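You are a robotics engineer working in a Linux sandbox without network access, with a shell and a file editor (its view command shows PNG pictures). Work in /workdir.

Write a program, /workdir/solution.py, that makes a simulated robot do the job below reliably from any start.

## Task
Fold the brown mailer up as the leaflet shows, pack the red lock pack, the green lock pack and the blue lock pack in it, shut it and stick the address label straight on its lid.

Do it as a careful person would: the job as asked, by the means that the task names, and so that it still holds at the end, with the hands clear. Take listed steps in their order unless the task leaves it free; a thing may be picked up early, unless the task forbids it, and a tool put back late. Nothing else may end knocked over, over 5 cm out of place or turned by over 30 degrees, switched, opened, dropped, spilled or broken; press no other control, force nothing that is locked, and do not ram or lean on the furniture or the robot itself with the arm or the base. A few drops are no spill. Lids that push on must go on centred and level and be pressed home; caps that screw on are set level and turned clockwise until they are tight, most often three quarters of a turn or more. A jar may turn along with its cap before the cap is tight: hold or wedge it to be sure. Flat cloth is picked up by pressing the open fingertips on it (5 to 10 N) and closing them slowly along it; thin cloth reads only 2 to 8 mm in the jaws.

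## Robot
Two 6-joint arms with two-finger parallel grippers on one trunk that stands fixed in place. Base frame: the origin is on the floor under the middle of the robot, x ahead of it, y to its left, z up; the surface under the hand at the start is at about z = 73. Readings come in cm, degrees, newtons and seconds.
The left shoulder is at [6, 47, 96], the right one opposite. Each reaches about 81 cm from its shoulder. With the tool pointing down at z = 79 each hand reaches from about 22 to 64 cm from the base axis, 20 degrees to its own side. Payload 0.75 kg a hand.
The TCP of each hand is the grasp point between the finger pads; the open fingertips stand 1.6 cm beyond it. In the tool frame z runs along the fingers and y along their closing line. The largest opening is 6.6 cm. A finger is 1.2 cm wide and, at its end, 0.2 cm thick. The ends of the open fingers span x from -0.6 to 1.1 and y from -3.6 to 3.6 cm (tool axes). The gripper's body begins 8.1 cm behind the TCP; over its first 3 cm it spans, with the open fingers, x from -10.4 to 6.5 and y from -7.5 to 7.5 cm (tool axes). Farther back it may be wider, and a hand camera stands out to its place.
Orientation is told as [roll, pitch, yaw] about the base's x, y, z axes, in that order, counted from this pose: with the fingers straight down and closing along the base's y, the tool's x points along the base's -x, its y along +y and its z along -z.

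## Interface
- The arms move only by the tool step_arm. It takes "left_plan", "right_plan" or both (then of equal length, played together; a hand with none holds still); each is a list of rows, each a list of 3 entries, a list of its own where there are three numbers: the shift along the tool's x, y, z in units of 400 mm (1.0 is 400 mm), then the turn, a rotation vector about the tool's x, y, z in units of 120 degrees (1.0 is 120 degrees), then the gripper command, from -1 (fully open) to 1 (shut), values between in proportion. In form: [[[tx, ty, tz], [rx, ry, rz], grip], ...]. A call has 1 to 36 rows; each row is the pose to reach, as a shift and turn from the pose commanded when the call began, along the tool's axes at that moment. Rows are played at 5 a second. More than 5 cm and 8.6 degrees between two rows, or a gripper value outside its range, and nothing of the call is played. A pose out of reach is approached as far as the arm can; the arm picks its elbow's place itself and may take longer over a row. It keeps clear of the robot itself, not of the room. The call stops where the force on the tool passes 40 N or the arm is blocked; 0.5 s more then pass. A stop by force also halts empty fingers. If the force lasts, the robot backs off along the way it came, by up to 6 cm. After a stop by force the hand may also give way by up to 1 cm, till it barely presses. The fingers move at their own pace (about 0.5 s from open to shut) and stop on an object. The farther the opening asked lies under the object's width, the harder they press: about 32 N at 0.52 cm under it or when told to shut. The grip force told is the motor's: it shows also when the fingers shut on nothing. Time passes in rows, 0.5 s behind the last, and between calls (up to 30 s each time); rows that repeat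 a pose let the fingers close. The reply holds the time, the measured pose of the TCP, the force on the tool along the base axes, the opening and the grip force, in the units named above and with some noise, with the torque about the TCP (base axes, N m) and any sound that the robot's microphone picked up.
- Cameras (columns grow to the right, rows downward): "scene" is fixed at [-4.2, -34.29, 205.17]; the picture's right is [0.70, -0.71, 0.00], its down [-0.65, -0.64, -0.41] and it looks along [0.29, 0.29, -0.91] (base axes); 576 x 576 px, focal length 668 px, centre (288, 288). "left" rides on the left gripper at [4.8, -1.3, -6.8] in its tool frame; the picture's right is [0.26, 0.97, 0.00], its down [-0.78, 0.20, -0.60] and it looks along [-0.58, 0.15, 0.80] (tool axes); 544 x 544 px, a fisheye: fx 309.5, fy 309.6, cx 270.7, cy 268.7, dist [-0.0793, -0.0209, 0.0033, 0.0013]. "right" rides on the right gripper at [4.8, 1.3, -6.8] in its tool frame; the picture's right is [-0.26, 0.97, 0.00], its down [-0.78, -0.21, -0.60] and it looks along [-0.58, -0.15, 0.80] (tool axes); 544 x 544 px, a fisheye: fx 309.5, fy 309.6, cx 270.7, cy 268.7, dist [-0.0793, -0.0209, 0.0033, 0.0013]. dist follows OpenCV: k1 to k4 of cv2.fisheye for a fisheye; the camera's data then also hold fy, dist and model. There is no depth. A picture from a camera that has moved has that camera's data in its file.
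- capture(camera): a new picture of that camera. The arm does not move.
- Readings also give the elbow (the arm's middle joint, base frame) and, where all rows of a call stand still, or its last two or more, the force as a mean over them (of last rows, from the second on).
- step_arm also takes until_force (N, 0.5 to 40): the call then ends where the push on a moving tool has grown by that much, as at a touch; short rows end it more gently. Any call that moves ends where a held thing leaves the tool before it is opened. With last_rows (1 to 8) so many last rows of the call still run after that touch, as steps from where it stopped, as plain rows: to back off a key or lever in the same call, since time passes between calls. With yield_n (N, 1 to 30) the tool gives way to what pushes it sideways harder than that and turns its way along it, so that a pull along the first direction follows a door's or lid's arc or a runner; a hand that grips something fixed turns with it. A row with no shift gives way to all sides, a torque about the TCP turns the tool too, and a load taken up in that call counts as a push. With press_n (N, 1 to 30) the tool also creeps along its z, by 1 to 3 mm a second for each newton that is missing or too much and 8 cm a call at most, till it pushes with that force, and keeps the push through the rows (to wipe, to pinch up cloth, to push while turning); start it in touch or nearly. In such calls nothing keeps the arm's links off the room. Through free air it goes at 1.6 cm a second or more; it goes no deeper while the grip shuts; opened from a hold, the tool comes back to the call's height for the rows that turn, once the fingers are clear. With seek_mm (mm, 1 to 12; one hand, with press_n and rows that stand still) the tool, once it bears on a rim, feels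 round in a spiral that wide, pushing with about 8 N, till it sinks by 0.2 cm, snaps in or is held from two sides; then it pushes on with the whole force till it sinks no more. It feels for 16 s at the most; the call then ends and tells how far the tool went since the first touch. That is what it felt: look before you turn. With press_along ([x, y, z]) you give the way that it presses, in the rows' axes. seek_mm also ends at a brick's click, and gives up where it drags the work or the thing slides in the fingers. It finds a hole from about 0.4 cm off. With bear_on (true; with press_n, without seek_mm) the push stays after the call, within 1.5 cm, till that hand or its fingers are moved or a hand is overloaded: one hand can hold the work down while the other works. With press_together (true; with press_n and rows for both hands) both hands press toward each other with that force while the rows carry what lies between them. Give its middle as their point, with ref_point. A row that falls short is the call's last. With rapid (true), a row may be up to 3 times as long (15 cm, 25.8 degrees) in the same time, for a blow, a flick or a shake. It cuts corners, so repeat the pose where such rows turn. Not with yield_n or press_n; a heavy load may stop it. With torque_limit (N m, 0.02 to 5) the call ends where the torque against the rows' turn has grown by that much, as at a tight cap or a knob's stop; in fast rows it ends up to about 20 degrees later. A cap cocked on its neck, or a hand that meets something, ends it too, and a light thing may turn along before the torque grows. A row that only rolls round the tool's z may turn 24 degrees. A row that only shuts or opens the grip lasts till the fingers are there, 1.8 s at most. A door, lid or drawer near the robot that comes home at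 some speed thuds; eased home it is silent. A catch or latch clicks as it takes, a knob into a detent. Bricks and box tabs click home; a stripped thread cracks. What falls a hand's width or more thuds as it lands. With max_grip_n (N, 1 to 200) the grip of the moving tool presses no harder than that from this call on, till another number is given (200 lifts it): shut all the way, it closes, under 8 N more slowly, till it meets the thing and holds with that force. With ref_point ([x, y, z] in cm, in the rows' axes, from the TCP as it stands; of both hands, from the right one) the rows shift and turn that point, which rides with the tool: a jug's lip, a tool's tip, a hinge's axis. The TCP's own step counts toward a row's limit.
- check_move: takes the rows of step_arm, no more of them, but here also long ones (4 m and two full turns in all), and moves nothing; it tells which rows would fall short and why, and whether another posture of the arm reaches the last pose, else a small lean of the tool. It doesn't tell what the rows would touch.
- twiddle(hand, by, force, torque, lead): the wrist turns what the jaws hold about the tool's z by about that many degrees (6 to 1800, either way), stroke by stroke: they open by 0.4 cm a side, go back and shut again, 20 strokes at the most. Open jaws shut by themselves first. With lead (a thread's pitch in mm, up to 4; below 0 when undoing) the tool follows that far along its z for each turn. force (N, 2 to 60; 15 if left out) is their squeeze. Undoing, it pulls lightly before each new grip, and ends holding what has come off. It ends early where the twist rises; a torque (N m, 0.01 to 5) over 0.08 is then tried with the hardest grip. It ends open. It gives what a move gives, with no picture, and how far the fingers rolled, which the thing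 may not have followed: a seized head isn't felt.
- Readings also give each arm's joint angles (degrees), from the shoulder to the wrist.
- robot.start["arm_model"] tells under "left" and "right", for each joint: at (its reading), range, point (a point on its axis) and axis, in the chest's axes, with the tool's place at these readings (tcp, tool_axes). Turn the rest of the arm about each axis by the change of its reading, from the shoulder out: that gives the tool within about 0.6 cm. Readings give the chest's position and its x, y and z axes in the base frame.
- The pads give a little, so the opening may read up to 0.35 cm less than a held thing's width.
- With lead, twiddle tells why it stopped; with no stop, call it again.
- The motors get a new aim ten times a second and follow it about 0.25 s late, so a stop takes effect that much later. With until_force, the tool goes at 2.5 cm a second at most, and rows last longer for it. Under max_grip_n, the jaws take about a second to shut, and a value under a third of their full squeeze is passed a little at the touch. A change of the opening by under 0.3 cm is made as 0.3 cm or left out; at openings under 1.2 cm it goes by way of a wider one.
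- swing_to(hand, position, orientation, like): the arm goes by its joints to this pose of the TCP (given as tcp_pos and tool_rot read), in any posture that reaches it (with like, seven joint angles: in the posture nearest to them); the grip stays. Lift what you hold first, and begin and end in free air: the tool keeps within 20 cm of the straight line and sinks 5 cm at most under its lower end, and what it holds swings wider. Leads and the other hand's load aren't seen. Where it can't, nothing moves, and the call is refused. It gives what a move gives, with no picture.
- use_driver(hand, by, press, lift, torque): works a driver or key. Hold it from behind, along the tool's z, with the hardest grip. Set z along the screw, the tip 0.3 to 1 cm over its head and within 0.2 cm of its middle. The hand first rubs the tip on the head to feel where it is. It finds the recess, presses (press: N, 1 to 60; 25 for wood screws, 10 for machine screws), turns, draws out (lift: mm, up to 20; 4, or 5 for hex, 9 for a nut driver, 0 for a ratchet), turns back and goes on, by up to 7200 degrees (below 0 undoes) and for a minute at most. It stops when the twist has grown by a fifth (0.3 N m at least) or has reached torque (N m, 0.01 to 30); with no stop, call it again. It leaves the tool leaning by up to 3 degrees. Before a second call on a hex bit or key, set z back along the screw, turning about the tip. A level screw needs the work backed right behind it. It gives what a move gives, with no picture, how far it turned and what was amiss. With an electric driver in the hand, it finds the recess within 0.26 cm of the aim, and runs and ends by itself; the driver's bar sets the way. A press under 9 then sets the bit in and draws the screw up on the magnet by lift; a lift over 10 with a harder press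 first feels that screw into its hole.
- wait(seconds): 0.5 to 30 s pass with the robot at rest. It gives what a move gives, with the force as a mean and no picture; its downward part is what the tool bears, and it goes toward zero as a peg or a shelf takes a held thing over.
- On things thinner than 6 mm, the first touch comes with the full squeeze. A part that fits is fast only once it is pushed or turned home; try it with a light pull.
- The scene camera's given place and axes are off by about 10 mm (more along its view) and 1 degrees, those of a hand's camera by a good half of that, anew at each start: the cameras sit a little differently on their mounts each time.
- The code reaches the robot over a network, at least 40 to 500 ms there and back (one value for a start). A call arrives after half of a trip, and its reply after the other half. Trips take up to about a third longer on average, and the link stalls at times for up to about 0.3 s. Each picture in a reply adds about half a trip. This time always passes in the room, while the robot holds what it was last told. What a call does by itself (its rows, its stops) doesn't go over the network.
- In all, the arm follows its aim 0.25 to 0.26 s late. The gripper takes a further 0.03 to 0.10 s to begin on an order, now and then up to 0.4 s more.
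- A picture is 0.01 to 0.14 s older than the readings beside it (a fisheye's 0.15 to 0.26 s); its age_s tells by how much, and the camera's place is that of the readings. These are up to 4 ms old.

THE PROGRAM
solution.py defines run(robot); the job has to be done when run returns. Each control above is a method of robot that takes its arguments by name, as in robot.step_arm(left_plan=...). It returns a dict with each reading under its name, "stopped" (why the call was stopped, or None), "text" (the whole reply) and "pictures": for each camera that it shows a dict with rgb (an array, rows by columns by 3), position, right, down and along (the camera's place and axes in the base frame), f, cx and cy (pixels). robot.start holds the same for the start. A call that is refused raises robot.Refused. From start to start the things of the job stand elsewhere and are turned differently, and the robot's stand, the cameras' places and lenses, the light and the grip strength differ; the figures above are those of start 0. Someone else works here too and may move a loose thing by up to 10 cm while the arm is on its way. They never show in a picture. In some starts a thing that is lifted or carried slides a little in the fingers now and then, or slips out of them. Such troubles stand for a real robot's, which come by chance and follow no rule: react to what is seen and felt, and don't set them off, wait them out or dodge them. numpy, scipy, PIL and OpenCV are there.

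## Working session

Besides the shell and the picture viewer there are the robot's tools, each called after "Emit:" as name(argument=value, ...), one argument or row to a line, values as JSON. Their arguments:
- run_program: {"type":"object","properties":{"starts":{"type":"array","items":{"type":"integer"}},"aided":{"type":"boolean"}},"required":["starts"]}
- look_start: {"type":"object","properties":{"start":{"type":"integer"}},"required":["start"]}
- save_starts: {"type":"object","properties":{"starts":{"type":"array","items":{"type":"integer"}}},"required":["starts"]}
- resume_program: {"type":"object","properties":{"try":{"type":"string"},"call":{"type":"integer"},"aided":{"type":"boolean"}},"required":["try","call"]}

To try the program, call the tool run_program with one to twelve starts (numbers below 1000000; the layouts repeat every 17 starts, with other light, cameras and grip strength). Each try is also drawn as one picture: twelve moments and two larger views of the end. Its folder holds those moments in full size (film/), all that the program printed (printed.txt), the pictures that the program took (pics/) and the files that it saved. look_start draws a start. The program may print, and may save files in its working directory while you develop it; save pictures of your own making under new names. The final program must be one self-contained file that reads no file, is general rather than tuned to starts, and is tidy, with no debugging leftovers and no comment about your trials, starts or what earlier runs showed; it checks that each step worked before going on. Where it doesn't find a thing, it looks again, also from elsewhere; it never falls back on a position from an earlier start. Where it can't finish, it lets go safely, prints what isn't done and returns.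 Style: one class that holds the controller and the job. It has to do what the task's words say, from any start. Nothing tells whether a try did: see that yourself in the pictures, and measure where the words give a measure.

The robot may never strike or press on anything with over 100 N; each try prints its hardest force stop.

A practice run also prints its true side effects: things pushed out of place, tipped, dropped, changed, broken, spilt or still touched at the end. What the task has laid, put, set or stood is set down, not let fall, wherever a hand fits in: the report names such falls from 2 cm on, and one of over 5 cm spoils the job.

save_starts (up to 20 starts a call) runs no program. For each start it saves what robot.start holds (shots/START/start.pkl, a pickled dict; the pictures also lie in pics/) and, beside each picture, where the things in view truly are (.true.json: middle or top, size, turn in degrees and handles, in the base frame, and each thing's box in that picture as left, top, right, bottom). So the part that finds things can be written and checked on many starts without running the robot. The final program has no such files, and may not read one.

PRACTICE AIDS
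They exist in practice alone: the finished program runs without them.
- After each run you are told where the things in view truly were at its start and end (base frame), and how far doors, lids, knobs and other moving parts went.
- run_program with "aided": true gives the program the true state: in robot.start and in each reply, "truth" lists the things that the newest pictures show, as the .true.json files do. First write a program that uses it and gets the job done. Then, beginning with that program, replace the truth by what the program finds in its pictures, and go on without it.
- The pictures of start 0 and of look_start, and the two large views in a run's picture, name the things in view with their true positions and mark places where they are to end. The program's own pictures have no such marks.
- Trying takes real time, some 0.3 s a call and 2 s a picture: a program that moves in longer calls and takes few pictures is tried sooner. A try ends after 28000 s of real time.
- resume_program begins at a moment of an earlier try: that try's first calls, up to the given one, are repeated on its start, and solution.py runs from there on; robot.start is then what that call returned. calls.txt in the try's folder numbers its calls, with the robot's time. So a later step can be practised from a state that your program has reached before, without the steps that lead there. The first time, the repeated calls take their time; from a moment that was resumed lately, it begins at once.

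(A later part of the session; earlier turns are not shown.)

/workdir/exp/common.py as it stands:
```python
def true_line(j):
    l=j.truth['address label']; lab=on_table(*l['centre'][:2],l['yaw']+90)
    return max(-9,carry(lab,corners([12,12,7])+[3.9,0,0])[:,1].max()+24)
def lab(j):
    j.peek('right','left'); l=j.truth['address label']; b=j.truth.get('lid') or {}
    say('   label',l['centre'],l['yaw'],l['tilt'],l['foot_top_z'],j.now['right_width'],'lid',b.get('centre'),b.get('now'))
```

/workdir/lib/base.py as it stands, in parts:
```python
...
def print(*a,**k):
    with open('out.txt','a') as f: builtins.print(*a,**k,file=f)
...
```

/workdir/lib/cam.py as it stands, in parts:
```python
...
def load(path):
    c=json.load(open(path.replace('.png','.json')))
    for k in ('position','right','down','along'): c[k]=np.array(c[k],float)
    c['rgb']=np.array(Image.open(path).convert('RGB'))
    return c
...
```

```bash
cd /workdir && cat src/30_hands.py src/40_packs.py
```

```text
    # ------------------------------------------------------------------ common moves

    def home(self, hand):
        """Beside and above the mailer, with all of it in the hand camera's view."""
        return self.tip(hand, [2, 18, 20], [25, 0, 80], OPEN, place=on_table(max(31, self.box[0, 3]), self.line, 0))

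    def park(self, *hands):
        self.move(**{hand: self.home(hand) for hand in hands or SIDE}, pace=4.0, rest=1)

    def rise(self, hand, height=4.0, width=None):
        self.move(**{hand: self.shifted(hand, height * UP, width)}, touching=True)

    def strain(self, hand, pose):
        """How far a pose lies out of the arm's easy reach or too near the platform, in cm."""
        joints = self.solve(hand, pose)
        distance, angle = apart(self.forward(hand, joints), pose)
        x, _, z = carry(pose, np.concatenate(self.hand_blocks(OPEN))).T
        cramped = np.maximum([22 - joints[2], 22 - joints[4], abs(joints[5]) - 160], 0).sum() / 10
        return distance + angle / 5 + cramped + max(0, np.minimum(20.3 - x, 86 - z).max())

    def look(self, hands=SIDE, loose=None, span=4, views=None):
        """Follow the box and its loose creases (name: how unsure) in new pictures; gives the matched edges."""
        loose = loose or {}
        for wide in (False, True, True):
            views, box, fold = views or [self.picture(hand) for hand in hands], self.box, dict(self.fold)
            for reach, grain in [(12, 2.0)] * wide + [(span, 1.0)] * (span > 0):
                box = self.search(views, fold, box, reach, np.arange(-2, 2.1, 0.5 / grain) * reach * grain, grain)
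                for name in loose:
                    fold[name] = self.scan(views, box, fold, name) if loose[name] > 9 else fold[name]
            box, fold, _, edges = self.track(views, box, fold, loose)
            if edges['good'][edges['free']].mean() > 0.55:
                self.box, self.fold = box, fold
                return edges
            say('   poor look',edges['good'][edges['free']].mean())
            if wide:
                self.park(*hands)
                views = None
        raise Failed('the mailer was lost from sight')

    def hold(self, hand, point, angles, press=16, above=5.0):
        """Press the card on the table with the shut fingertips."""
        self.move(**{hand: [self.tip(hand, [*point, z], angles) for z in (above, 1.2)]})
        self.move(**{hand: [self.tip(hand, [*point, CARD], angles, force=-force * UP) for force in (0, press)]},
                  pace=1.0, touching=True)

    def clamp(self, hand, point=(0.5, 20), width=OPEN, press=20):
        """Press this hand's side wall on the table with both open fingertips, so that the blank cannot turn."""
        def at(tilt, height, force=0):
            return self.tip(hand, [*point, height], [10, tilt, -90], width, force=-force * UP)

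        self.move(**{hand: [at(4, 6), at(4, 1.5)]})
        heights = []
        for tilt in (4, -4):
            self.move(**{hand: [at(tilt, 0.55), at(tilt, 0.55, 10)]}, pace=1.0, touching=True)
            heights.append(min(self.tip_at(hand, finger)[2] for finger in (-1, 1)))
        tilt = np.clip(np.degrees((heights[1] - heights[0]) / (width + 0.2)), -3, 3)
        self.move(**{hand: at(tilt, np.mean(heights), press)}, touching=True)
        say('   clamp',hand,np.round(heights,2),round(tilt,1),[round(self.tip_at(hand,f)[2],2) for f in (1,-1)],self.now[hand+'_contact_force'],self.now[hand+'_torque'])

    def unhold(self, hand, shift=(0, 0, 5)):
        self.move(**{hand: [self.shifted(hand, 0.3 * UP), self.shifted(hand, shift)]}, touching=True)

    def drag(self, goal, spots):
        """Slide the flat blank to a place under one fingertip of each hand."""
        start, ways = self.box, {}
        self.move(**{hand: [self.tip(hand, [*spots[hand], z], [0, 0, 0]) for z in (6, 1.2)] for hand in SIDE})
        for hand in SIDE:
            poses = [self.tip(hand, [*spots[hand], CARD], [0, 0, 0], place=between(start, goal, share))[0]
                     for share in (0, 0, 0, 0.33, 0.67, 1)]
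            along = unit(poses[-1][:3, 3] - poses[0][:3, 3])
            ways[hand] = [(pose, 0.0, force) for pose, force in zip(poses, [0 * UP, -12 * UP] + [5 * along - 12 * UP] * 4)]
        self.move(**ways, pace=1.2, touching=True)
        self.box = goal
        self.move(**{hand: [self.shifted(hand, z * UP) for z in (0.5, 6)] for hand in SIDE}, touching=True)

    def bring(self, x, spots, within=0.7):
        """Slide the mailer square in front of the robot, this far ahead."""
        goal = on_table(x, self.line, 0)
        for _ in range(4):
            if np.max(np.divide(apart(self.box, goal), [within, 3 * within])) < 1:
                return
            self.drag(goal, spots)
            self.park()
            self.look()
        raise Failed('the mailer could not be brought into place')

    # ------------------------------------------------------------------ handling the packs

    def pack_grasp(self, pack, yaw, pitch, height=0.0, width=OPEN):
        return self.tip('left', [0, 0, 0.7 + height], [0, pitch, yaw], width, place=pack)

    def choose_grasp(self, pack, goals):
        """The grasp (yaw, pitch) and the first of the goals that the left hand reaches with it."""
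        def cost(place, yaw, pitch):
            pose = self.pack_grasp(place, yaw, pitch)[0]
            x, y, z = carry(pose, np.concatenate(self.hand_blocks(OPEN))).T
            leaflet = np.minimum(x - 60 - 0.3 * (z - TABLE), min(27, place[1, 3]) - y).max()
            along, across, ahead = carry(inverse(lid), np.stack([x, y, z], 1)).T
            behind = np.min([along - 12, 30 - along, 14 - np.abs(across), 0.5 - ahead], 0).max()
            return self.strain('left', pose) + 0.3 * max(0, leaflet) + 0.3 * max(0, behind)

        lid = self.panel_poses(self.box, self.fold)[NAMES.index('lid')]
        grasps = [(yaw, pitch) for pitch in (0, 12, -12, 25, -25, 35, -35) for yaw in (0, 180)]
        costs = {grasp: cost(pack, *grasp) + abs(grasp[1]) / 200 for grasp in grasps}
        options = []
        for goal in goals:
            for grasp in sorted(grasps, key=costs.get)[:6]:
                options.append((costs[grasp] + cost(goal, *grasp), grasp, goal))
                if options[-1][0] < 0.3:
                    return options[-1][1:]
        return min(options, key=lambda option: option[0])[1:]

    def pick(self, colour, goals):
        """Take up a pack so that it can be set on one of the goals; gives the grasp and that goal."""
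        for _ in range(3):
            grasp, goal = self.choose_grasp(self.packs[colour], goals)
            before = self.packs[colour]
            self.move(left=self.pack_grasp(before, *grasp, 8), pace=4.0, rest=2)
            sight = self.see_pack(self.picture('left'), colour, before[2, 3] - TABLE)
            if sight is None:
                self.find_packs([colour])
                continue
            pack = sight[0] if sight[0][:3, 0] @ before[:3, 0] > 0 else sight[0] @ frame(turn([0, 0, 180]))
            self.packs[colour] = pack
            if np.max(np.divide(apart(pack, before), [2, 15])) > 1:
                continue
            self.go(left=self.pack_grasp(pack, *grasp, 2.2))
            self.move(left=self.pack_grasp(pack, *grasp), pace=1.5)
            self.grip('left', 3.5)
            held = abs(self.now['left_width'] - PACK[1]) < 0.6
            if held and self.move(left=self.pack_grasp(pack, *grasp, 3, 3.5), touching=True):
                return grasp, goal
            self.grip('left', OPEN)
            self.rise('left', 6)
        raise Failed(f'the {colour} pack could not be picked up')

    def set_down(self, colour, grasp, goal, width=OPEN):
        """Lower the held pack on its goal and let go."""
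        done = (self.go(left=self.pack_grasp(goal, *grasp, 2.6, 3.5))
                and self.move(left=self.pack_grasp(goal, *grasp, -0.1, 3.5), pace=1.0, touching=True))
        self.grip('left', width)
        self.packs[colour] = goal
        self.rise('left', 7)
        return done

    def find_packs(self, colours=COLOURS):
        """Look over the table with the left hand till these packs have been seen."""
        missing = list(colours)
        for point, angles in (([38, 20, 20], [0, 10, 0]), ([50, 18, 18], [0, 15, 0]), ([30, 24, 16], [0, 0, 0]),
                              ([44, 24, 20], [10, -3, 70]), ([36, 4, 24], [10, 10, 0])):
            self.move(left=self.tip('left', point, angles, OPEN, place=FLOOR), pace=4.0, rest=2)
            seen = self.see_packs([self.picture('left')], missing)
            missing = [colour for colour in missing if colour not in seen]
            if not missing:
                return
        raise Failed(f'the {missing[0]} pack was not found')

    def clearance(self, place, zones, colour):
        """The gap between a pack at this place and the zones, and that between its grasp and the other packs."""
        rim = carry(place, [[x, y, 0] for x in np.linspace(-3.6, 3.6, 5) for y in (-2.4, 0, 2.4)])
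        wide = np.r_[rim, carry(place, [[x, y, 0] for x in (-1.2, 1.2) for y in (-4.0, 4.0)])]
        others = [carry(pack, corners(PACK + [0, 1.5, 0])) for name, pack in self.packs.items() if name != colour]
        return (min(outside(zone, rim).min() for zone in zones),
                min(outside(other, wide).min() for other in others))

    def parking_spots(self, colour, zones):
        """Places for a pack outside the zones, the farthest into the table's far left corner first."""
        spots = []
        for yaw in (0, 90):
            depth = PACK[yaw // 90] / 2
            for x in np.arange(59.5 - depth, 24, -1.0):
                for y in np.arange(self.leftmost, -5, -1.0):
                    spot = on_table(x, y, yaw)
                    if min(self.clearance(spot, zones, colour)) > 0.2:
                        spots.append(spot)
        spots.sort(key=lambda spot: -spot[1, 3] - 0.5 * spot[0, 3])
        piles = [frame(None, PACK[2] * UP) @ pack for name, pack in self.packs.items()
                 if name != colour and self.clearance(pack, zones, name)[0] > -0.5 and not self.covered(name)]
        return [spot @ frame(turn([0, 0, yaw])) for spot in spots[:8] or piles for yaw in (0, 180)]

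    def covered(self, colour):
        """Whether another pack lies on this one."""
        gaps = [pack[:3, 3] - self.packs[colour][:3, 3] for pack in self.packs.values()]
        return any(gap[2] > 1 and np.hypot(*gap[:2]) < 5 for gap in gaps)

    def make_room(self, zones):
        """Carry the packs that lie in these zones to free places."""
        for _ in range(8):
            crowding = [colour for colour in COLOURS if self.clearance(self.packs[colour], zones, colour)[0] < -0.5]
            if not crowding:
                return
            colour = max(crowding, key=lambda name: self.packs[name][0, 3])
            spots = self.parking_spots(colour, zones)
            if not spots:
                raise Failed(f'there is no room to put the {colour} pack aside')
            if not self.set_down(colour, *self.pick(colour, spots)):
                self.find_packs([colour])
        raise Failed('the packs could not be put aside')

    @staticmethod
    def work_zones(line):
        """What the blank and the hands sweep while it is folded with its middle on this y."""
        return [np.array([[x, y] for x in xs for y in (-40, line + reach)])
                for xs, reach in (((10, 51.5), 24.5), ((22, 50.5), 33), ((10, 58), 9))]

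    def pack_in(self, colour, point):
        """Carry a pack round the open lid and set it on this point in the box."""
        def beside(x, height):
            return self.box @ frame(turn([-15, 0, 0]), [x, 20, height]) @ frame((inverse(self.box) @ goal)[:3, :3])

        grasp, goal = self.pick(colour, [self.box @ frame(turn([0, 0, yaw]), point) for yaw in (0, 180)])
        way = [beside(max(0, (inverse(self.box) @ self.packs[colour])[0, 3] - 5), 5), beside(0, 5), beside(0, 8.5),
               frame(None, (8.5 - point[2]) * UP) @ goal]
        self.move(left=[self.pack_grasp(place, *grasp, 0, 3.5) for place in way]); self.where('left')
        self.set_down(colour, grasp, goal, 5.6); self.where('left')
        sight = self.see_pack(self.picture('left'), colour, point[2])
        say('  in', None if sight is None else ((inverse(self.box) @ sight[0])[:3, 3], heading(inverse(self.box) @ sight[0])), self.truth[colour + ' lock pack']['centre'])
        self.move(left=[self.pack_grasp(place, *grasp, 1) for place in way[:1:-1]], pace=4.0)
```

```bash
cd /workdir && cat src/50_fold.py src/60_shut.py
```

```text
    # ------------------------------------------------------------------ folding

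    def spot(self, name, point, **angles):
        """Where in the box frame a point of a panel of the flat blank is, with some creases at other angles."""
        return carry(self.panel_poses(frame(), {**self.fold, **angles})[NAMES.index(name)], point)

    def catch_edge(self, hand, place, edge, length, pitch=0, spin=0, gap=0.6):
        """Close one fingertip against a free edge while the other presses on the card; whether it grips.

        In the frame of this place the flap points toward the hand's own side.
        """
        def at(roll, height, press=0.0, push=0.0):
            point = [edge[0], edge[1] + gap - OPEN / 2, height + 0.55 * abs(sin(pitch))]
            return self.tip(hand, point, [roll, pitch, spin], OPEN, place=place, force=[0, -push, -press])

        self.go(**{hand: [at(0, 5), at(0, 1.4)]})
        self.move(**{hand: [at(0, CARD), at(0, CARD, 10)]}, pace=0.7, touching=True)
        card = self.tip_at(hand, cos(spin))[2]
        self.move(**{hand: at(5, CARD, 10)}, touching=True)
        roll = np.clip(np.degrees((card - self.tip_at(hand, -cos(spin))[2] - 0.06) / (OPEN + 0.2)), -1, 4)
        self.move(**{hand: at(roll, CARD / 2, 16, 3)}, touching=True)
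        self.play([{hand: (self.sent[hand], length - 1.8)}], max_grip_n=7)
        return self.now[hand + '_width'] > length - 1.3

    def roll_up(self, hand, place, edge, length, most, pitch=0, spin=0, gap=0.6):
        """Catch a flap's edge, roll it up as far as the arm reaches and let it go."""
        caught = self.catch_edge(hand, place, edge, length, pitch, spin, gap)
        start, width, force = self.aimed(hand), self.width[hand], self.force[hand]
        pivot = carry(place, [edge[0], SIDE[hand] * (edge[1] - length - 0.2), CARD / 2])

        def at(angle):
            rotation = turn(SIDE[hand] * angle * place[:3, 0])
            return frame(rotation, pivot - rotation @ pivot) @ start

        angle = caught * next((angle for angle in range(most, 20, -3) if self.strain(hand, at(angle)) < 0.3), 20)
        if caught:
            steps = (1, 2, 3.5, 6, *np.linspace(10, angle, angle // 4))
            self.move(**{hand: [(at(step), width, force) for step in steps]}, touching=True, rest=4)
            caught = self.now[hand + '_width'] > width + 0.4
        say('   roll',angle,caught,self.now[hand + '_width'])
        self.move(**{hand: [(at(angle), OPEN, share * force) for share in (0.3, 0)]}, touching=True, max_grip_n=200)
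        self.move(**{hand: [self.shifted(hand, 3 * UP), (frame(None, 7 * UP) @ start, OPEN, np.zeros(3))]}, touching=True)
        return angle * caught

    def fork(self, angle, point, width=OPEN):
        """The left hand's waypoint with its lower fingertip on a point of the lid, the back wall being at this angle."""
        spin = np.interp(angle + self.fold['lid'], [0, 36, 150], [0, 40, 93])
        return self.tip('left', self.spot('lid', point, back=angle), [58, 0, spin], width, finger=-1)

    def open_wing(self):
        """Crease the left wing till a finger fits under it."""
        for attempt in range(6):
            peak = self.fold['left wing'] + self.roll_up('left', self.box, (19.9, 13.6), 5.4, 44, pitch=-22)
            self.fold['left wing'] = max(self.fold['left wing'], 0.5 * (peak - 13))
            self.park('left')
            self.look(loose={'left wing': 8})
            if self.fold['left wing'] > 12.5:
                return
        raise Failed('the lid could not be lifted off the table')

    def swing_back_wall(self, peak):
        """Push the back wall up to an angle with a finger behind the lid."""
        rest = self.fold['back']
        if rest < 15:
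            x = 19.3
            self.go(left=[self.fork(0, [x, 16.5, z]) for z in (5, 0.7)])
            way = [self.fork(angle, [x, y, 0.45]) for angle, y in ((0, 14.5), (0, 9.0), (3, 8.4), (8, 7.6), (16, 7))]
        else:
            x = 18.2
            self.go(left=[self.fork(rest, [x, 17, z]) for z in (2, -2.0)])
            way = [self.fork(rest, [x, 8.5, -2.0])]
        way += [self.fork(angle, [x, 7, 0]) for angle in (*np.arange(max(30, rest + 5), peak, 8), peak)]
        self.move(left=way, pace=1.2, touching=True)

    def leave_lid(self, start, rest):
        """Let the back wall swing back to its rest and draw the fingers out sideways."""
        way = [self.fork(angle, [18.5, 7, 0]) for angle in np.arange(start, rest - 15, -8)]
        self.move(left=way + [self.fork(rest - 15, [18.5, 18, 0])], pace=2.0, touching=True)
        self.fold['back'] = rest

    def bear_down(self, hand, pose, width, direction):
        """Push a wall over till the tool is at this pose, and give the crease time to set."""
        force = 8
        for _ in range(5):
            self.move(**{hand: (pose, width, force * direction)}, pace=1.0, touching=True)
            miss = self.tool(hand)[2, 3] - pose[2, 3]; say('   bear',force,miss,self.now[hand+'_contact_force'])
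            if miss < 0.12:
                break
            force = min(force + 8 * miss, 26)
        self.peek(hand)
        self.now = self.robot.wait(seconds=10)
        self.peek(hand); self.where(hand)

    def lid_pinch(self, wall, lid, width):
        """The left hand's waypoint with its far pad flat on the back of the lid."""
        place = self.box @ frame(turn([0, 90 - wall - lid, 0]), self.spot('back', [12.2, 0, CARD / 2], back=wall))
        return self.tip('left', [CARD / 2 + 0.1, 7, 6], [54, 0, 90], width, -1, place)

    def set_back_wall(self, peak=147):
        """Overbend the back wall by pressing the upright lid down on it, which leaves the lid leaning back."""
        self.swing_back_wall(88)
        self.move(left=[self.lid_pinch(92, 0, width) for width in (5, 0.3)], pace=1.0, touching=True)
        self.grip('left', 0); self.where('left'); self.peek('left')
        way = [self.lid_pinch(wall, 98 - wall, 0.3)[0] for wall in np.linspace(98, peak, 8)]
        self.move(left=[(pose, 0.0, np.zeros(3)) for pose in way[:-1]], pace=1.0, touching=True)
        self.bear_down('left', way[-1], 0.0, -UP)
        self.move(left=[(pose, 0.0, np.zeros(3)) for pose in way[:-4:-1]], pace=1.5, touching=True)
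        self.move(left=[self.lid_pinch(118, -26, 2.5), self.lid_pinch(100, -30, 5)], pace=1.5, touching=True)
        self.fold.update(back=0.6 * peak, lid=-23)
        self.move(left=[self.fork(self.fold['back'], [18.5, y, -2]) for y in (7, 18)], pace=2.0, touching=True)

    def front_hook(self, angle, reach, drop=0.0, width=2.0):
        """The right hand's waypoint with its near fingertip behind the front wall."""
        point = [3.2, 5.9 + reach * cos(angle), CARD / 2 + reach * sin(angle) - drop]
        lean = np.interp(angle, [20, 60, 150], [2, 14, 8])
        return self.tip('right', point, [lean, 17, 0], width, -1, self.box @ frame(turn([0, 0, -90])))

    def sweep_front_wall(self, peak):
        """Hook the front wall's edge and push it over."""
        rest = self.fold['front']
        drop = min(1.3, 6.3 * sin(rest) - 0.6)
        self.go(right=[self.front_hook(rest, 7.0, down, OPEN) for down in (-4, drop + 0.7 * sin(rest))])
        self.play([{'right': (self.sent['right'], 3.0)}], max_grip_n=4)
        width = self.now['right_width']; self.where('right',-1); self.where('left'); self.peek('right')
        reach = 7.1 - (OPEN - width) / 2
        way = [self.front_hook(angle, reach, drop - 0.6 * max(0, sin(angle) - sin(rest)), width) for angle in np.arange(rest + 2, 58, 5)]
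        self.move(right=[(pose, 3.0, force) for pose, _, force in way], pace=0.8, touching=True); self.where('right',-1); self.where('left'); self.peek('right')
        way = [self.front_hook(angle, 5.0, width=3.0) for angle in np.linspace(72, peak, 8)]
        self.move(right=way, pace=1.0, touching=True, rest=12, max_grip_n=200); self.where('right',-1); self.peek('right')
        way = [self.front_hook(angle, 5.0, width=3.0) for angle in np.linspace(peak, 70, 6)] + [self.front_hook(70, 5, -6, 3.0)]
        self.move(right=way, pace=1.5, touching=True)
        self.fold['front'] = 0.58 * peak

    def ear_push(self, hand, wall, angle, lift=0.0):
        """The waypoint with the shut fingertips on the outside of an ear.

        The left ears are pushed low, to spare the walls, which nothing holds up yet.
        """
        name, back, low = f'{hand} {wall} ear', wall == 'back', hand == 'left'
        ahead = np.interp(angle, [-45, 0, 15, 70, 130], [0, 12, 14, -16, -20] if back else [-6, -12, -12, -6, -4])
        leans = [44, 46, 48] if low else [46, 30, 18] if back else [18, 18, 18]
        lean, height, reach = (np.interp(angle, [15, 80, 130], values)
                               for values in (leans, [7.4, 8.6, 8.2] if low else [8, 9.6, 9.8], [13.5, 13.1, 13.0]))
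        upright = np.interp(angle, [-10, 15, 80], [self.fold[wall], 97, 94]) if low else 90
        point = self.spot(name, [height if back else -height, SIDE[hand] * reach, -0.3], **{wall: upright, name: max(angle, -40)})
        point[0] += np.sign(point[0]) * max(0, -40 - angle) / 10
        return self.tip(hand, point * [1, SIDE[hand], 1] + lift * np.array([0, sin(lean), cos(lean)]), [lean, ahead, 0])

    def sweep_ear(self, hand, wall, peak=145):
        """Push an ear in, past its place."""
        name = f'{hand} {wall} ear'
        start = self.fold[name] - 25
        self.move(**{hand: [self.ear_push(hand, wall, start, lift) for lift in (8, 0)]})
        self.move(**{hand: [self.ear_push(hand, wall, angle) for angle in np.linspace(start + 16, peak, 13)]},
                  pace=1.2, touching=True, rest=8); self.peek(OTHER[hand],hand)
        self.move(**{hand: [self.ear_push(hand, wall, angle, lift) for angle, lift in ((100, 0), (70, 0.5), (60, 8))]},
                  touching=True)
        self.fold[name] = 0.56 * peak

    def open_side(self, hand):
        """Crease a side's inner wall till a finger fits under its edge."""
        name = f'{hand} inner'
        for attempt in range(6):
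            peak = self.fold[name] + self.roll_up(hand, self.box, (-0.8, 22.55), 6.25, 44, pitch=-6, spin=180, gap=0.45)
            self.fold[name] = max(self.fold[name], 0.5 * (peak - 13))
            self.park(hand)
            self.look(loose={name: 8})
            if self.fold[name] > 12.5:
                return
        raise Failed(f'the {hand} side wall could not be lifted off the table')

    def side_touch(self, hand, y, z, lean, width, finger):
        """The waypoint with a fingertip here in the cross-section of this hand's side wall."""
        return self.tip(hand, [-0.8, y, z], [lean, np.interp(lean, [0, 25], [-14, -8]), 0], width, finger)

    def straddle(self, height, width, press=0):
        """The right hand's waypoint with one finger on the base and the other outside the front wall."""
        return self.tip('right', [-2.3, 5, height], [19, 3, -90], width, 1, force=-press * UP)

    def wall_pinch(self, height, width, place=None, press=0):
        """The left hand's waypoint astride the finished left wall."""
        return self.tip('left', [-2, 9, height], [0, -15, 0], width, place=place, force=-press * UP)

    def grasp_box(self):
        """Take hold of the finished left wall."""
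        self.go(left=[self.wall_pinch(height, 4.5) for height in (11, 7.5)])
        self.move(left=self.wall_pinch(1.6, 4.5), pace=1.5)
        self.move(left=self.wall_pinch(1.6, 0), touching=True, rest=3)
        return 0.5 < self.now['left_width'] < 1.3

    def release_box(self):
        self.move(left=[self.wall_pinch(height, 3) for height in (1.6, 1.6, 1.6, 10)], touching=True)

    def roll_side(self, hand):
        """Raise a side wall, fold its inner half over the ears and pinch it flat against them."""
        def follow(points, pace=1.0):
            self.move(**{hand: [self.side_touch(hand, *point) for point in points]}, pace=pace, touching=True, rest=1)
            self.where(hand,points[-1][-1],np.round(points[-1][:2],1)); self.peek(hand)

        self.go(**{hand: [self.side_touch(hand, 23.3, z, 52, OPEN, -1) for z in (6, 0.75)]})
        arc = [(9.33 + 8.15 * cos(angle), CARD / 2 + 8.15 * sin(angle), np.interp(angle, [10, 90], [52, 30]), OPEN, -1)
               for angle in (12, 24, 38, 52, 66, 80, 93)]
        follow([(17.6, 0.6, 52, OPEN, -1)] + arc[:2])
        follow(arc[2:4])
        follow(arc[4:] + [(y, z, 30, OPEN, -1) for y, z in ((8.0, 7.7), (7.4, 7.2), (6.9, 6.7))])
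        follow([(6.7, 6.7, 25, 0.4, -1)], 0.4)
        follow([(5.8, 6.7, -6, 0.4, 1)])
        follow([(5.7, 6.7, -12, 2.5, 1), (5.6, 6.7, -11, OPEN, 1)], 0.3)
        follow([(5.4, 5.6, 10, OPEN, 1), (5.3, 4.8, 3, 4.6, 1)], 0.8)
        if hand == 'left':
            self.move(right=self.straddle(CARD, 4.3, 14), touching=True, rest=1)
        follow([(5.9, 3.6, 0, 3.7, 1), (6.9, 2.2, 0, 2.8, 1), (7.3, 1.3, 0, 2.6, 1)], 0.6)
        follow([(8.95, 1.6, 0, 0, 0)], 0.15)
        flat = self.now[hand + '_width'] < 1.1
        self.move(**{hand: [self.side_touch(hand, 9, z, 0, 3.5, 0) for z in (1.6, 1.6, 1.6, 10)]}, touching=True)
        return flat

    def latch(self, hand):
        """Stroke down the side wall with a light pinch till its tabs click into the base; gives the clicks."""
        def at(height, width, press=0):
            return *self.side_touch(hand, 9, height, 0, width, 0)[:2], -press * UP

        self.move(**{hand: at(2.4, 3)}, pace=1.5)
        self.move(**{hand: at(2.4, 0)}, touching=True, rest=5, max_grip_n=7)
        clicks = self.now['text'].count('click')
        self.move(**{hand: [at(1.9, 0, 8), at(0.9, 0, 8)]}, pace=0.4, touching=True, rest=1)
        clicks += self.now['text'].count('click')
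        self.move(**{hand: [at(height, 3.5) for height in (0.9, 0.9, 0.9, 10)]}, touching=True, max_grip_n=200)
        return clicks

    # ------------------------------------------------------------------ shutting

    def lid_touch(self, hand, lid, y, ahead, width, finger, height=6.5):
        """The waypoint with the jaws astride the lid, a fingertip being this far ahead of the card's middle."""
        place = self.box @ frame(turn([0, -lid, 0]), [5.9, 0, 6.3 + CARD / 2])
        return self.tip(hand, [-ahead, y, height], [60, 0, 90], width, finger, place)

    def take_lid(self, hand):
        """Pinch the lid beside its unfolded wing and set it upright."""
        lid = self.fold['lid'] + self.fold['back'] - 90
        self.go(**{hand: [self.lid_touch(hand, lid, y, 0.4, 6, 0) for y in (19, 15.5)]})
        self.move(**{hand: self.lid_touch(hand, lid, 6.5, 0.4, 6, 0)}, pace=2.0)
        self.move(**{hand: [self.lid_touch(hand, angle, 6.5, 0, width, 0) for angle, width in ((lid / 2, 2), (0, 0.3), (0, 0))]},
                  pace=0.6, touching=True, rest=2)
        self.fold.update(back=90, lid=0)
        return self.now[hand + '_width'] > 0.12

    def crease_tuck(self, peak):
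        """Push the tuck flap forward with the flank of the right hand's shut fingers, then down."""
        def at(x, z, push=0):
            return self.tip('right', [x, 0, z], [15, -38, 0], force=[-push, 0, 0])

        x, _, z = self.spot('tuck', [28.0, 0, -0.3], tuck=peak)
        self.move(right=[self.tip('right', [12, 16, 28], [15, -38, 0]), at(13, 28), at(13, 20.6)])
        self.move(right=[at(6, 20.6, 3)], pace=1.0, touching=True); self.peek('left'); self.where('right')
        self.move(right=[at(1.4, 20.6, 3)], pace=1.0, touching=True); self.peek('left'); self.where('right')
        self.move(right=[at(1.3, 18), at(x, z)], pace=1.0, touching=True, rest=3); self.peek('left'); self.where('right')
        self.move(right=[at(1.3, 18), at(1.2, 21), at(1.2, 25), self.tip('right', [3, 17, 24], [40, 0, 45])], touching=True)
        self.fold['tuck'] = 0.55 * peak

    def wing_touch(self, hand, angle, reach=4.3):
        """The waypoint with the near fingertip on the outside of a wing and the far one behind the lid."""
        ahead = reach * sin(angle)
        width = np.interp(angle, [110, 135], [OPEN, ahead + 0.5])
        return self.lid_touch(hand, 0, 8.2 + reach * cos(angle), ahead, width, 1)

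    def fold_wing(self, hand):
        """Push a wing round and pinch it on the lid."""
        start = self.fold[f'{hand} wing'] - 35
        self.move(**{hand: [self.wing_touch(hand, start, reach) for reach in (9, 4.3)]})
        self.move(**{hand: [self.wing_touch(hand, angle) for angle in np.linspace(start + 15, 110, 9)]}, pace=1.2, touching=True); self.peek(hand)
        self.move(**{hand: [self.wing_touch(hand, angle) for angle in (122, 135, 150, 165)]}, pace=0.6, touching=True, rest=2); self.peek(hand)
        self.move(**{hand: self.lid_touch(hand, 0, 4.2, 0, 0, 0)}, pace=0.4, touching=True, rest=2); self.peek(hand); self.where(hand)

    def leave_wing(self, hand):
        return [self.wing_touch(hand, angle, reach) for angle, reach in ((165, 4.3), (135, 4.3), (110, 4.3), (80, 4.5), (50, 7), (25, 12))]

    def lid_push(self, lid, gap=0.1, press=0.0):
        """The right hand's waypoint with its shut fingertips on the outside of the lid."""
        point = self.spot('lid', [21.4, 0, -gap], lid=lid)
        return self.tip('right', point, [18, np.interp(lid, [30, 70], [10, 0]), 0], force=-press * UP)

    def hinge_hold(self, lid, off=0.0, press=0.0):
        """The left hand's waypoint with one fingertip behind the back wall and the other on the lid."""
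        low, high = np.array([6.35, 0, 5.0]), self.spot('lid', [17.3, 0, -0.2], lid=lid)
        line = low - high
        place = self.box @ frame(turn([0, np.degrees(np.arctan2(-line[2], line[0])), 0]), (low + high) / 2)
        return self.tip('left', [0, 0.9 * off, off], [42, 0, 90], min(OPEN, np.linalg.norm(line) - 0.2), place=place,
                        force=-press * UP)

    def tuck_push(self, lid, tuck, over, push=2.5, back=0.0):
        """The right hand's waypoint with its fingers' flank on the tuck flap, their tips this far over its edge."""
        x, _, z = self.spot('tuck', [29.35 - max(0, over), 0, 0], lid=lid, tuck=tuck)
        ahead = np.interp(lid + tuck, [100, 155, 190], [6, 2, -20])
        return self.tip('right', [x - back - 0.55 + 0.2 * min(0, over), 0, z + min(0, over) + 0.55 * sin(ahead)],
                        [14, ahead, 0], force=[push, 0, 0])

    def lower_lid(self):
        """Press the lid down, first by its tuck flap, which stays outside; it springs back halfway."""
        def at(lid, gap=0.2, tuck=self.fold['tuck'] + 12):
            point = self.spot('tuck', [26.8, 0, -gap], lid=lid, tuck=tuck)
            return self.tip('right', point, [20, np.interp(lid, [0, 60], [6, -4]), 0])

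        start, tuck = self.fold['lid'], self.fold['tuck']
        above = at(start, 2.5, tuck)
        self.move(right=[(frame(None, [0, -15, 3]) @ above[0], *above[1:]), above])
        self.move(right=[at(angle) for angle in np.linspace(start, 62, 8)], pace=1.2, touching=True, rest=1)
        self.peek('scene'); self.where('right')
        self.move(right=[at(40, 1.0, tuck), at(15, 2.5, tuck), self.lid_push(15, 2)], touching=True)
        self.move(right=[self.lid_push(angle) for angle in np.linspace(25, 87, 7)], pace=1.2, touching=True, rest=10)
        self.peek('scene'); self.where('right')
        self.move(right=[self.lid_push(angle) for angle in (70, 50, 25)], touching=True)
        self.fold['lid'] = 50

    def tuck_in(self):
        """Bend the tuck flap in by its edge, slide up on its face and take it down behind the front wall."""
        tuck, lid = self.fold['tuck'], self.fold['lid']
        pose, width, force = self.tuck_push(lid, tuck, -1.5, 0, 2.0)
        self.go(left=[self.hinge_hold(lid, off) for off in (5, 1.5)], right=[(frame(None, z * UP) @ pose, width, force) for z in (9, 0)])
        self.move(left=self.hinge_hold(lid), pace=1.0, rest=1); self.where('left',1); self.where('left',-1)
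        self.move(right=[self.tuck_push(lid, angle, -1.5, np.interp(angle, [tuck, 90], [1, 2.5])) for angle in np.linspace(tuck, 104, 7)],
                  pace=0.6, touching=True)
        self.where('right'); self.peek('scene')
        self.move(left=self.hinge_hold(lid, 0, 3), right=self.tuck_push(lid, 107, 1.5), pace=0.5, touching=True)
        self.where('right'); self.peek('scene')
        for angle in (lid + 3, 60, 68):
            self.move(left=self.hinge_hold(angle, 0, 3), right=self.tuck_push(angle, 125, 1.7), pace=0.4, touching=True)
            self.where('right', tag=str(angle)); self.where('left',1); self.peek('scene')
        self.move(left=self.hinge_hold(73, 0, 5), right=self.shifted('right', [-2.5, 0, 1]), pace=0.5, touching=True); self.peek('scene')
        self.move(right=[self.shifted('right', 6 * UP), self.lid_push(68, 1.5)], touching=True)
        self.move(left=self.hinge_hold(73, 5), right=self.lid_push(80), touching=True)
        self.move(right=[self.lid_push(90, press=press) for press in (3, 12)], pace=0.6, touching=True, rest=8); self.where('right'); self.peek('scene')
        self.unhold('right', (0, 0, 9))
        self.fold.update(lid=91, tuck=89)
```

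```bash
cd /workdir && for n in 18 21 25 26 27 32 33 34 36 38 39 40 43; do echo "#### e$n"; cat exp/e$n.py; done; ls shots/0 shots/0/pics; cat mk.sh
```

```text
#### e18
def script(j):
    V=j.calibrate(); say(j.see_packs([v for v in V if v['hand']=='left'])); j.mark('cal')
    j.leftmost=max(p[1,3] for p in j.packs.values()); j.line=min(1,j.leftmost-19.5); say('line',j.line)
    j.find_packs(); j.make_room(j.work_zones(j.line)); j.park(); j.look(); j.mark('room')
    j.bring(27.7,{h:(9,12) for h in SIDE}); j.mark('placed')
    j.open_wing(); j.mark('wing')
    j.swing_back_wall(72,((0.2,5),(0,0,-90))); j.look(loose={'back':15,'left wing':8,'lid':4}); j.peek('scene'); j.mark('half')
#### e21
def script(j):
    S={h:(1,18.5) for h in SIDE}
    if j.stage=='wing':
        j.clamp('right'); j.swing_back_wall(95); j.unhold('right'); j.park(); j.look(loose={'back':15,'left wing':8,'lid':4}); j.mark('half')
    if j.stage=='half':
        j.bring(37.5,S); j.look(loose={'back':10}); j.mark('half2')
    if j.stage=='half2':
        for k in range(4):
            peak=j.fold['front']+j.roll_up('right',j.box@frame(turn([0,0,-90])),(3.2,12.2),6.3,40,pitch=12,gap=0.4)
            j.fold['front']=max(j.fold['front'],0.5*(peak-13)); j.park('right'); j.look(loose={'front':8,'back':5})
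            if j.fold['front']>11: break
        j.mark('front0')
    if j.stage=='front0':
        j.hold('left',(2.5,2.5),(26,5,-78),15); j.sweep_front_wall(150); j.unhold('left',(0,4,10)); j.park(); j.look(loose={'front':15,'back':5}); j.peek('scene'); j.mark('front'); assert j.fold['front']>60
    if j.stage=='front':
        j.clamp('right'); j.swing_back_wall(153); j.unhold('right'); j.park(); j.look(loose={'back':15,'left wing':8,'lid':4,'front':5}); j.mark('back')
#### e25
def overbend(j,hand,at,sign,goal,hold):
    angle=goal
    for k in range(5):
        j.move(**{hand:at(angle)},pace=1,touching=True)
        x,_,z=j.tip_at(hand,-1); got=np.degrees(np.arctan2(z-CARD/2,sign*x-5.9)); say('  cmd',round(angle),'got',round(got,1),j.now[hand+'_contact_force'])
        if got>goal-1.5: break
        angle=min(goal+18,angle+goal-got)
    j.peek(hand,OTHER[hand]); j.now=j.robot.wait(seconds=hold); j.peek(hand,OTHER[hand])
    return angle
def fork2(j,angle,x,y=7,z=0,w=OPEN):
    return j.tip('left', j.spot('back', angle, [x,y,z]), [np.interp(angle,[100,128],[58,44]), 0, np.interp(angle, [0, 36, 130], [0, 40, 85])], w, finger=-1)
def script(j):
    if j.stage=='front0':
        j.hold('left',(2.5,2.5),(26,5,-78),15)
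        rest = j.fold['front']
        drop = min(1.3, 6.3 * sin(rest) - 0.6)
        j.go(right=[j.front_hook(rest, 7.0, down, OPEN) for down in (-4, drop + 0.7 * sin(rest))])
        j.play([{'right': (j.sent['right'], 3.0)}], max_grip_n=4)
        width = j.now['right_width']
        reach = 7.1 - (OPEN - width) / 2
        way = [j.front_hook(angle, reach, drop - 0.6 * max(0, sin(angle) - sin(rest)), width) for angle in np.arange(rest + 2, 58, 5)]
        j.move(right=[(pose, 3.0, force) for pose, _, force in way], pace=0.8, touching=True)
        j.move(right=[j.front_hook(angle, 5.0, width=3.0) for angle in np.linspace(72, 140, 8)], pace=1.0, touching=True, max_grip_n=200)
        a=overbend(j,'right',lambda a:j.front_hook(a,5.0,width=3.0),-1,146,30)
        j.move(right=[j.front_hook(angle, 5.0, width=3.0) for angle in np.linspace(a, 70, 7)] + [j.front_hook(70, 5, -6, 3.0)], pace=1.5, touching=True)
        j.peek('right')
        j.fold['front']=88
        j.unhold('left',(0,4,10)); j.park(); j.look(loose={'front':15,'back':5,'left front ear':15,'right front ear':15}); j.mark('front')
    if j.stage=='front':
        j.clamp('right'); rest=j.fold['back']; x=18.2
        j.go(left=[j.fork(rest, [x, 17, z]) for z in (2, -2.0)])
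        way = [j.fork(rest, [x, 8.5, -2.0])]+[fork2(j,a,x) for a in np.linspace(max(30,rest+5),130,12)]
        j.move(left=way, pace=1.2, touching=True); j.peek('left','scene')
        j.move(left=[fork2(j,132,14,w=5.5),fork2(j,135,11.2,w=4.0)], pace=1.0, touching=True); j.where('left',-1); j.peek('left','scene')
        j.move(left=fork2(j,142,11.2,w=2.4), pace=1.0, touching=True); j.where('left',-1); j.peek('left','scene')
        a=overbend(j,'left',lambda a:fork2(j,a,11.2,w=2.4),1,146,10); j.peek('scene')
        j.move(left=[fork2(j,138,11.2,w=4),fork2(j,125,12.5,w=5.5),fork2(j,110,16)]+[fork2(j,b,17) for b in (100,90,80,72)]+[fork2(j,72,17,18)],pace=2,touching=True); j.peek('scene','left')
        j.fold['back']=88
        j.unhold('right'); j.park(); j.look(loose={'back':15,'left wing':8,'lid':4,'front':5,'left back ear':15,'right back ear':15}); j.mark('back')
#### e26
def script(j):
    if j.stage=='front':
        j.fold['left front ear']=j.fold['right front ear']=-20
        j.clamp('right'); j.set_back_wall(); j.peek('left')
        j.fold['left back ear']=j.fold['right back ear']=-15
        j.unhold('right'); j.park(); j.look(loose={'back':8,'left wing':8,'lid':8,'front':5,'left back ear':15,'right back ear':15,'left front ear':8,'right front ear':8}); j.peek('scene'); j.mark('back')
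#### e27
def script(j):
    if j.stage=='back':
        for h in SIDE: j.open_side(h)
        j.mark('caught')
    if j.stage=='caught':
        for h in SIDE:
            j.clamp(OTHER[h],(-1.2,14.0),4.8); j.sweep_ear(h,'front'); j.sweep_ear(h,'back'); j.unhold(OTHER[h],(0,0,12)); j.park()
            j.look(loose={f'{h} front ear':15,f'{h} back ear':15,'front':5,'back':5,'lid':5,'left inner':4,'right inner':4}); j.mark(h+' ears')
#### e32
def CL(j,h,y,z,lean,w,f,F=(0,0,0)): return j.tip(h,[-0.8,y,z],[lean,np.interp(lean,[0,25],[-14,-8]),0],w,f,force=F)
def script(j):
    h='left'; o='right'
    C=[(8.0,7.7,30,6.6,-1),(7.4,7.2,30,6.6,-1),(6.9,6.7,30,6.6,-1)]
    D=[(6.7,6.6,25,0.4,-1),(5.9,6.3,-20,0.4,1)]
    D2=[(5.7,6.2,-20,6.6,1)]
    E=[(5.4,5.6,10,6.6,1),(5.3,4.8,3,4.6,1),(5.9,3.6,0,3.7,1),(7.1,2.4,0,2.4,1),(8.3,1.8,0,1.2,1)]
    def run(P,each=False,pace=1):
        for Q in ([[p] for p in P] if each else [P]):
            j.move(**{h:[CL(j,h,*p) for p in Q]},pace=pace,touching=True,rest=1); j.where(h,Q[-1][-1],np.round(Q[-1][:2],1)); j.peek(h)
    run(C); run(D[:1],pace=0.4); run(D[1:]); run(D2,pace=0.3); run(E[:1]); j.mark('over')
    if j.truth['left outer']['now']<60: return
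    run(E[1:2],True,0.6)
    j.move(**{o:j.tip(o,[-2.3,5,0.3],[19,3,-90],4.3,1,force=(0,0,-14))},touching=True,rest=1)
    run(E[2:],True,0.6)
    j.grip(h,0.3); j.where(h,1); j.peek(h); j.mark('pinched')
    j.grip(h,3); j.peek(h)
#### e33
def CL(j,h,y,z,lean,w,f,F=(0,0,0)): return j.tip(h,[-0.8,y,z],[lean,np.interp(lean,[0,25],[-14,-8]),0],w,f,force=F)
def script(j):
    h='left'; o='right'
    j.grip(h,3.2)
    j.move(**{h:CL(j,h,8.8,1.0,0,3.2,0)},pace=0.6,touching=True,rest=1); j.where(h,1); j.peek(h)
    for k in range(3):
        j.move(**{h:CL(j,h,8.9,1.3,0,0,0)},pace=0.1,touching=True,rest=3); j.where(h,1); say(j.now['left_grasp_force']); j.peek(h)
        j.move(**{h:CL(j,h,8.9,1.0,0,2.4,0)},pace=0.3,touching=True,rest=1)
    j.grip(h,5); j.peek(h); j.rise(h,9); j.peek(h); j.mark('rolled')
#### e34
def script(j):
    h='left'; o='right'
    j.true_box()
    def P(z,F=0,x=0.5,w=5.5): return j.tip(h,[x,9.0,z],[10,0,-90],w,force=(0,0,-F))
    j.go(**{h:[P(11),P(7.8)]}); j.peek(h)
    for F in (0,8,16,24,32):
        j.move(**{h:P(6.6,F)},pace=0.5,touching=True,rest=2); j.where(h); j.peek(h)
    j.unhold(h); j.peek(h); j.mark('pressed')
#### e36
def script(j):
    h='right'
    if j.stage=='pressed':
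        j.fold.update({'left outer':90,'left top':81,'left inner':98,'left front ear':90,'left back ear':90,'front':90,'back':88,'right front ear':-11})
        j.unhold('right',(0,0,12)); j.park(); j.look(loose={'lid':5,'right inner':5,'right front ear':5,'right back ear':5})
        say(j.grasp_box()); j.where('left')
        goal=on_table(36,8,0)
        j.move(left=[j.wall_pinch(1.6,0,between(j.box,goal,s),3) for s in (0,0.5,1)],pace=1.5,touching=True,rest=1); j.box=goal
        j.look(['right'],loose={'lid':5,'right inner':5,'right front ear':5,'right back ear':5}); j.mark('moved')
    if j.stage=='moved':
        j.sweep_ear(h,'front',152); j.sweep_ear(h,'back',152); j.park(h)
        j.look(['right'],loose={f'{h} front ear':15,f'{h} back ear':15,'lid':5,'right inner':4}); j.mark('right ears')
    if j.stage=='right ears':
        say(j.roll_side(h)); say(j.latch(h)); j.peek(h); j.mark('boxed')
#### e38
def script(j):
    h='right'
    def S(z,w): return j.side_touch(h,9,z,0,w,0)
    j.go(**{h:[S(10,3.5),S(7.5,3.5)]}); j.move(**{h:S(2.4,3.5)},pace=1.5)
    j.move(**{h:S(2.4,0)},touching=True,rest=5,max_grip_n=7); j.where(h); j.peek(h)
    for z in (1.9,1.4,0.9):
        p,w,f=S(z,0)
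        j.move(**{h:(p,w,-8*UP)},pace=0.4,touching=True,rest=1); j.where(h); say(j.now[h+'_grasp_force']); j.peek(h)
    j.move(**{h:[S(z,3.5) for z in (0.9,0.9,0.9,10)]},touching=True,max_grip_n=200); j.peek(h)
    say(j.latch(h)); j.peek(h); j.mark('boxed')
#### e39
def script(j):
    if j.stage=='boxed':
        j.fold.update({'right outer':90,'right top':81,'right inner':98,'right front ear':90,'right back ear':90})
        j.park('right'); goal=on_table(31,j.line,0)
        j.move(left=[j.wall_pinch(1.6,0,between(j.box,goal,s),3) for s in (0,0.5,1)],pace=1.5,touching=True,rest=1); j.box=goal
        j.release_box(); j.park('left'); j.look(loose={'lid':5}); j.mark('near')
    if j.stage=='near':
        for c,p in zip(COLOURS,([0.4,-2.85,CARD],[0.4,2.85,CARD],[0.4,0,CARD+2])):
            j.pack_in(c,p)
        j.park(); j.look(loose={'lid':5}); j.mark('packed')
#### e40
def script(j):
    if j.stage=='packed':
        say(j.take_lid('left')); j.where('left')
        j.crease_tuck(118); j.peek('right'); j.mark('tuck')
    if j.stage=='tuck':
        j.fold_wing('right')
        j.move(left=[j.lid_touch('left',0,y,0,5,0) for y in (6.5,6.5,17)],touching=True)
        j.fold_wing('left'); j.mark('pinched wings')
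    if j.stage=='pinched wings':
        j.move(**{h:j.leave_wing(h) for h in SIDE},pace=1.2,touching=True,max_grip_n=200)
        j.fold.update({'left wing':100,'right wing':100,'lid':-10})
        j.park(); j.look(loose={'lid':15,'tuck':8,'left wing':8,'right wing':8}); j.peek('scene'); j.mark('creased')
#### e43
def script(j):
    if j.stage=='creased':
        j.lower_lid(); j.park(); j.look(loose={'lid':12,'tuck':8}); j.mark('lowered')
    j.tuck_in()
    j.park(); j.look(loose={'lid':8}); j.peek('scene'); j.mark('shut2')
shots/0:
pics
start.pkl

shots/0/pics:
000_left.json
000_left.png
000_left.true.json
000_right.json
000_right.png
000_right.true.json
000_scene.json
000_scene.png
000_scene.true.json
#!/bin/bash
# mk.sh exp.py : build a practice solution from src/ and an experiment script
cd /workdir; cat src/[0-8]*.py > lib/job.py
if [ -n "$1" ]; then { cat lib/job.py; echo; echo "import sys; sys.path.insert(0,'/workdir/lib')"; echo "from dev import launch, say, short"; cat exp/common.py "$1"; echo "def run(robot): launch(MailerJob,globals(),robot,script)"; } > solution.py; python3 -m py_compile solution.py; fi
```

```bash
cd /workdir && cat > tmp/leafs.py <<'EOF'
import json,cv2,numpy as np
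T=[]
for s in range(17):
    im=cv2.imread(f'shots/{s}/pics/000_scene.png'); tr=json.load(open(f'shots/{s}/pics/000_scene.true.json'))
    tr=tr if isinstance(tr,list) else tr.get('things') or tr
    l=[t for t in tr if 'leaflet' in t['name']]
    if not l: print(s,'none'); continue
    l=l[0]; print(s,l) if s==0 else print(s,l['centre'],l['yaw'])
    x0,y0,x1,y1=[int(v) for v in l.get('box') or l.get('bbox')]
    c=im[max(0,y0+60):y1+5,max(0,x0-5):x1]; c=cv2.resize(c,(300,420),interpolation=cv2.INTER_CUBIC); cv2.putText(c,str(s),(5,20),0,0.7,(0,255,255),2); T.append(c)
while len(T)%6: T.append(T[0]*0)
cv2.imwrite('tmp/a.png',np.vstack([np.hstack(T[i:i+6]) for i in range(0,len(T),6)]))
EOF
python3 tmp/leafs.py
```

```text
0 none
1 none
2 none
3 none
4 none
5 none
6 none
7 none
8 none
9 none
10 none
11 none
12 none
13 none
14 none
15 none
16 noneTraceback (most recent call last):
  File "/workdir/tmp/leafs.py", line 12, in <module>
    cv2.imwrite('tmp/a.png',np.vstack([np.hstack(T[i:i+6]) for i in range(0,len(T),6)]))
                            ~~~~~~~~~^^^^^^^^^^^^^^^^^^^^^^^^^^^^^^^^^^^^^^^^^^^^^^^^^^
    return _nx.concatenate(arrs, 0, dtype=dtype, casting=casting)
           ~~~~~~~~~~~~~~~^^^^^^^^^^^^^^^^^^^^^^^^^^^^^^^^^^^^^^^
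ValueError: need at least one array to concatenate
```

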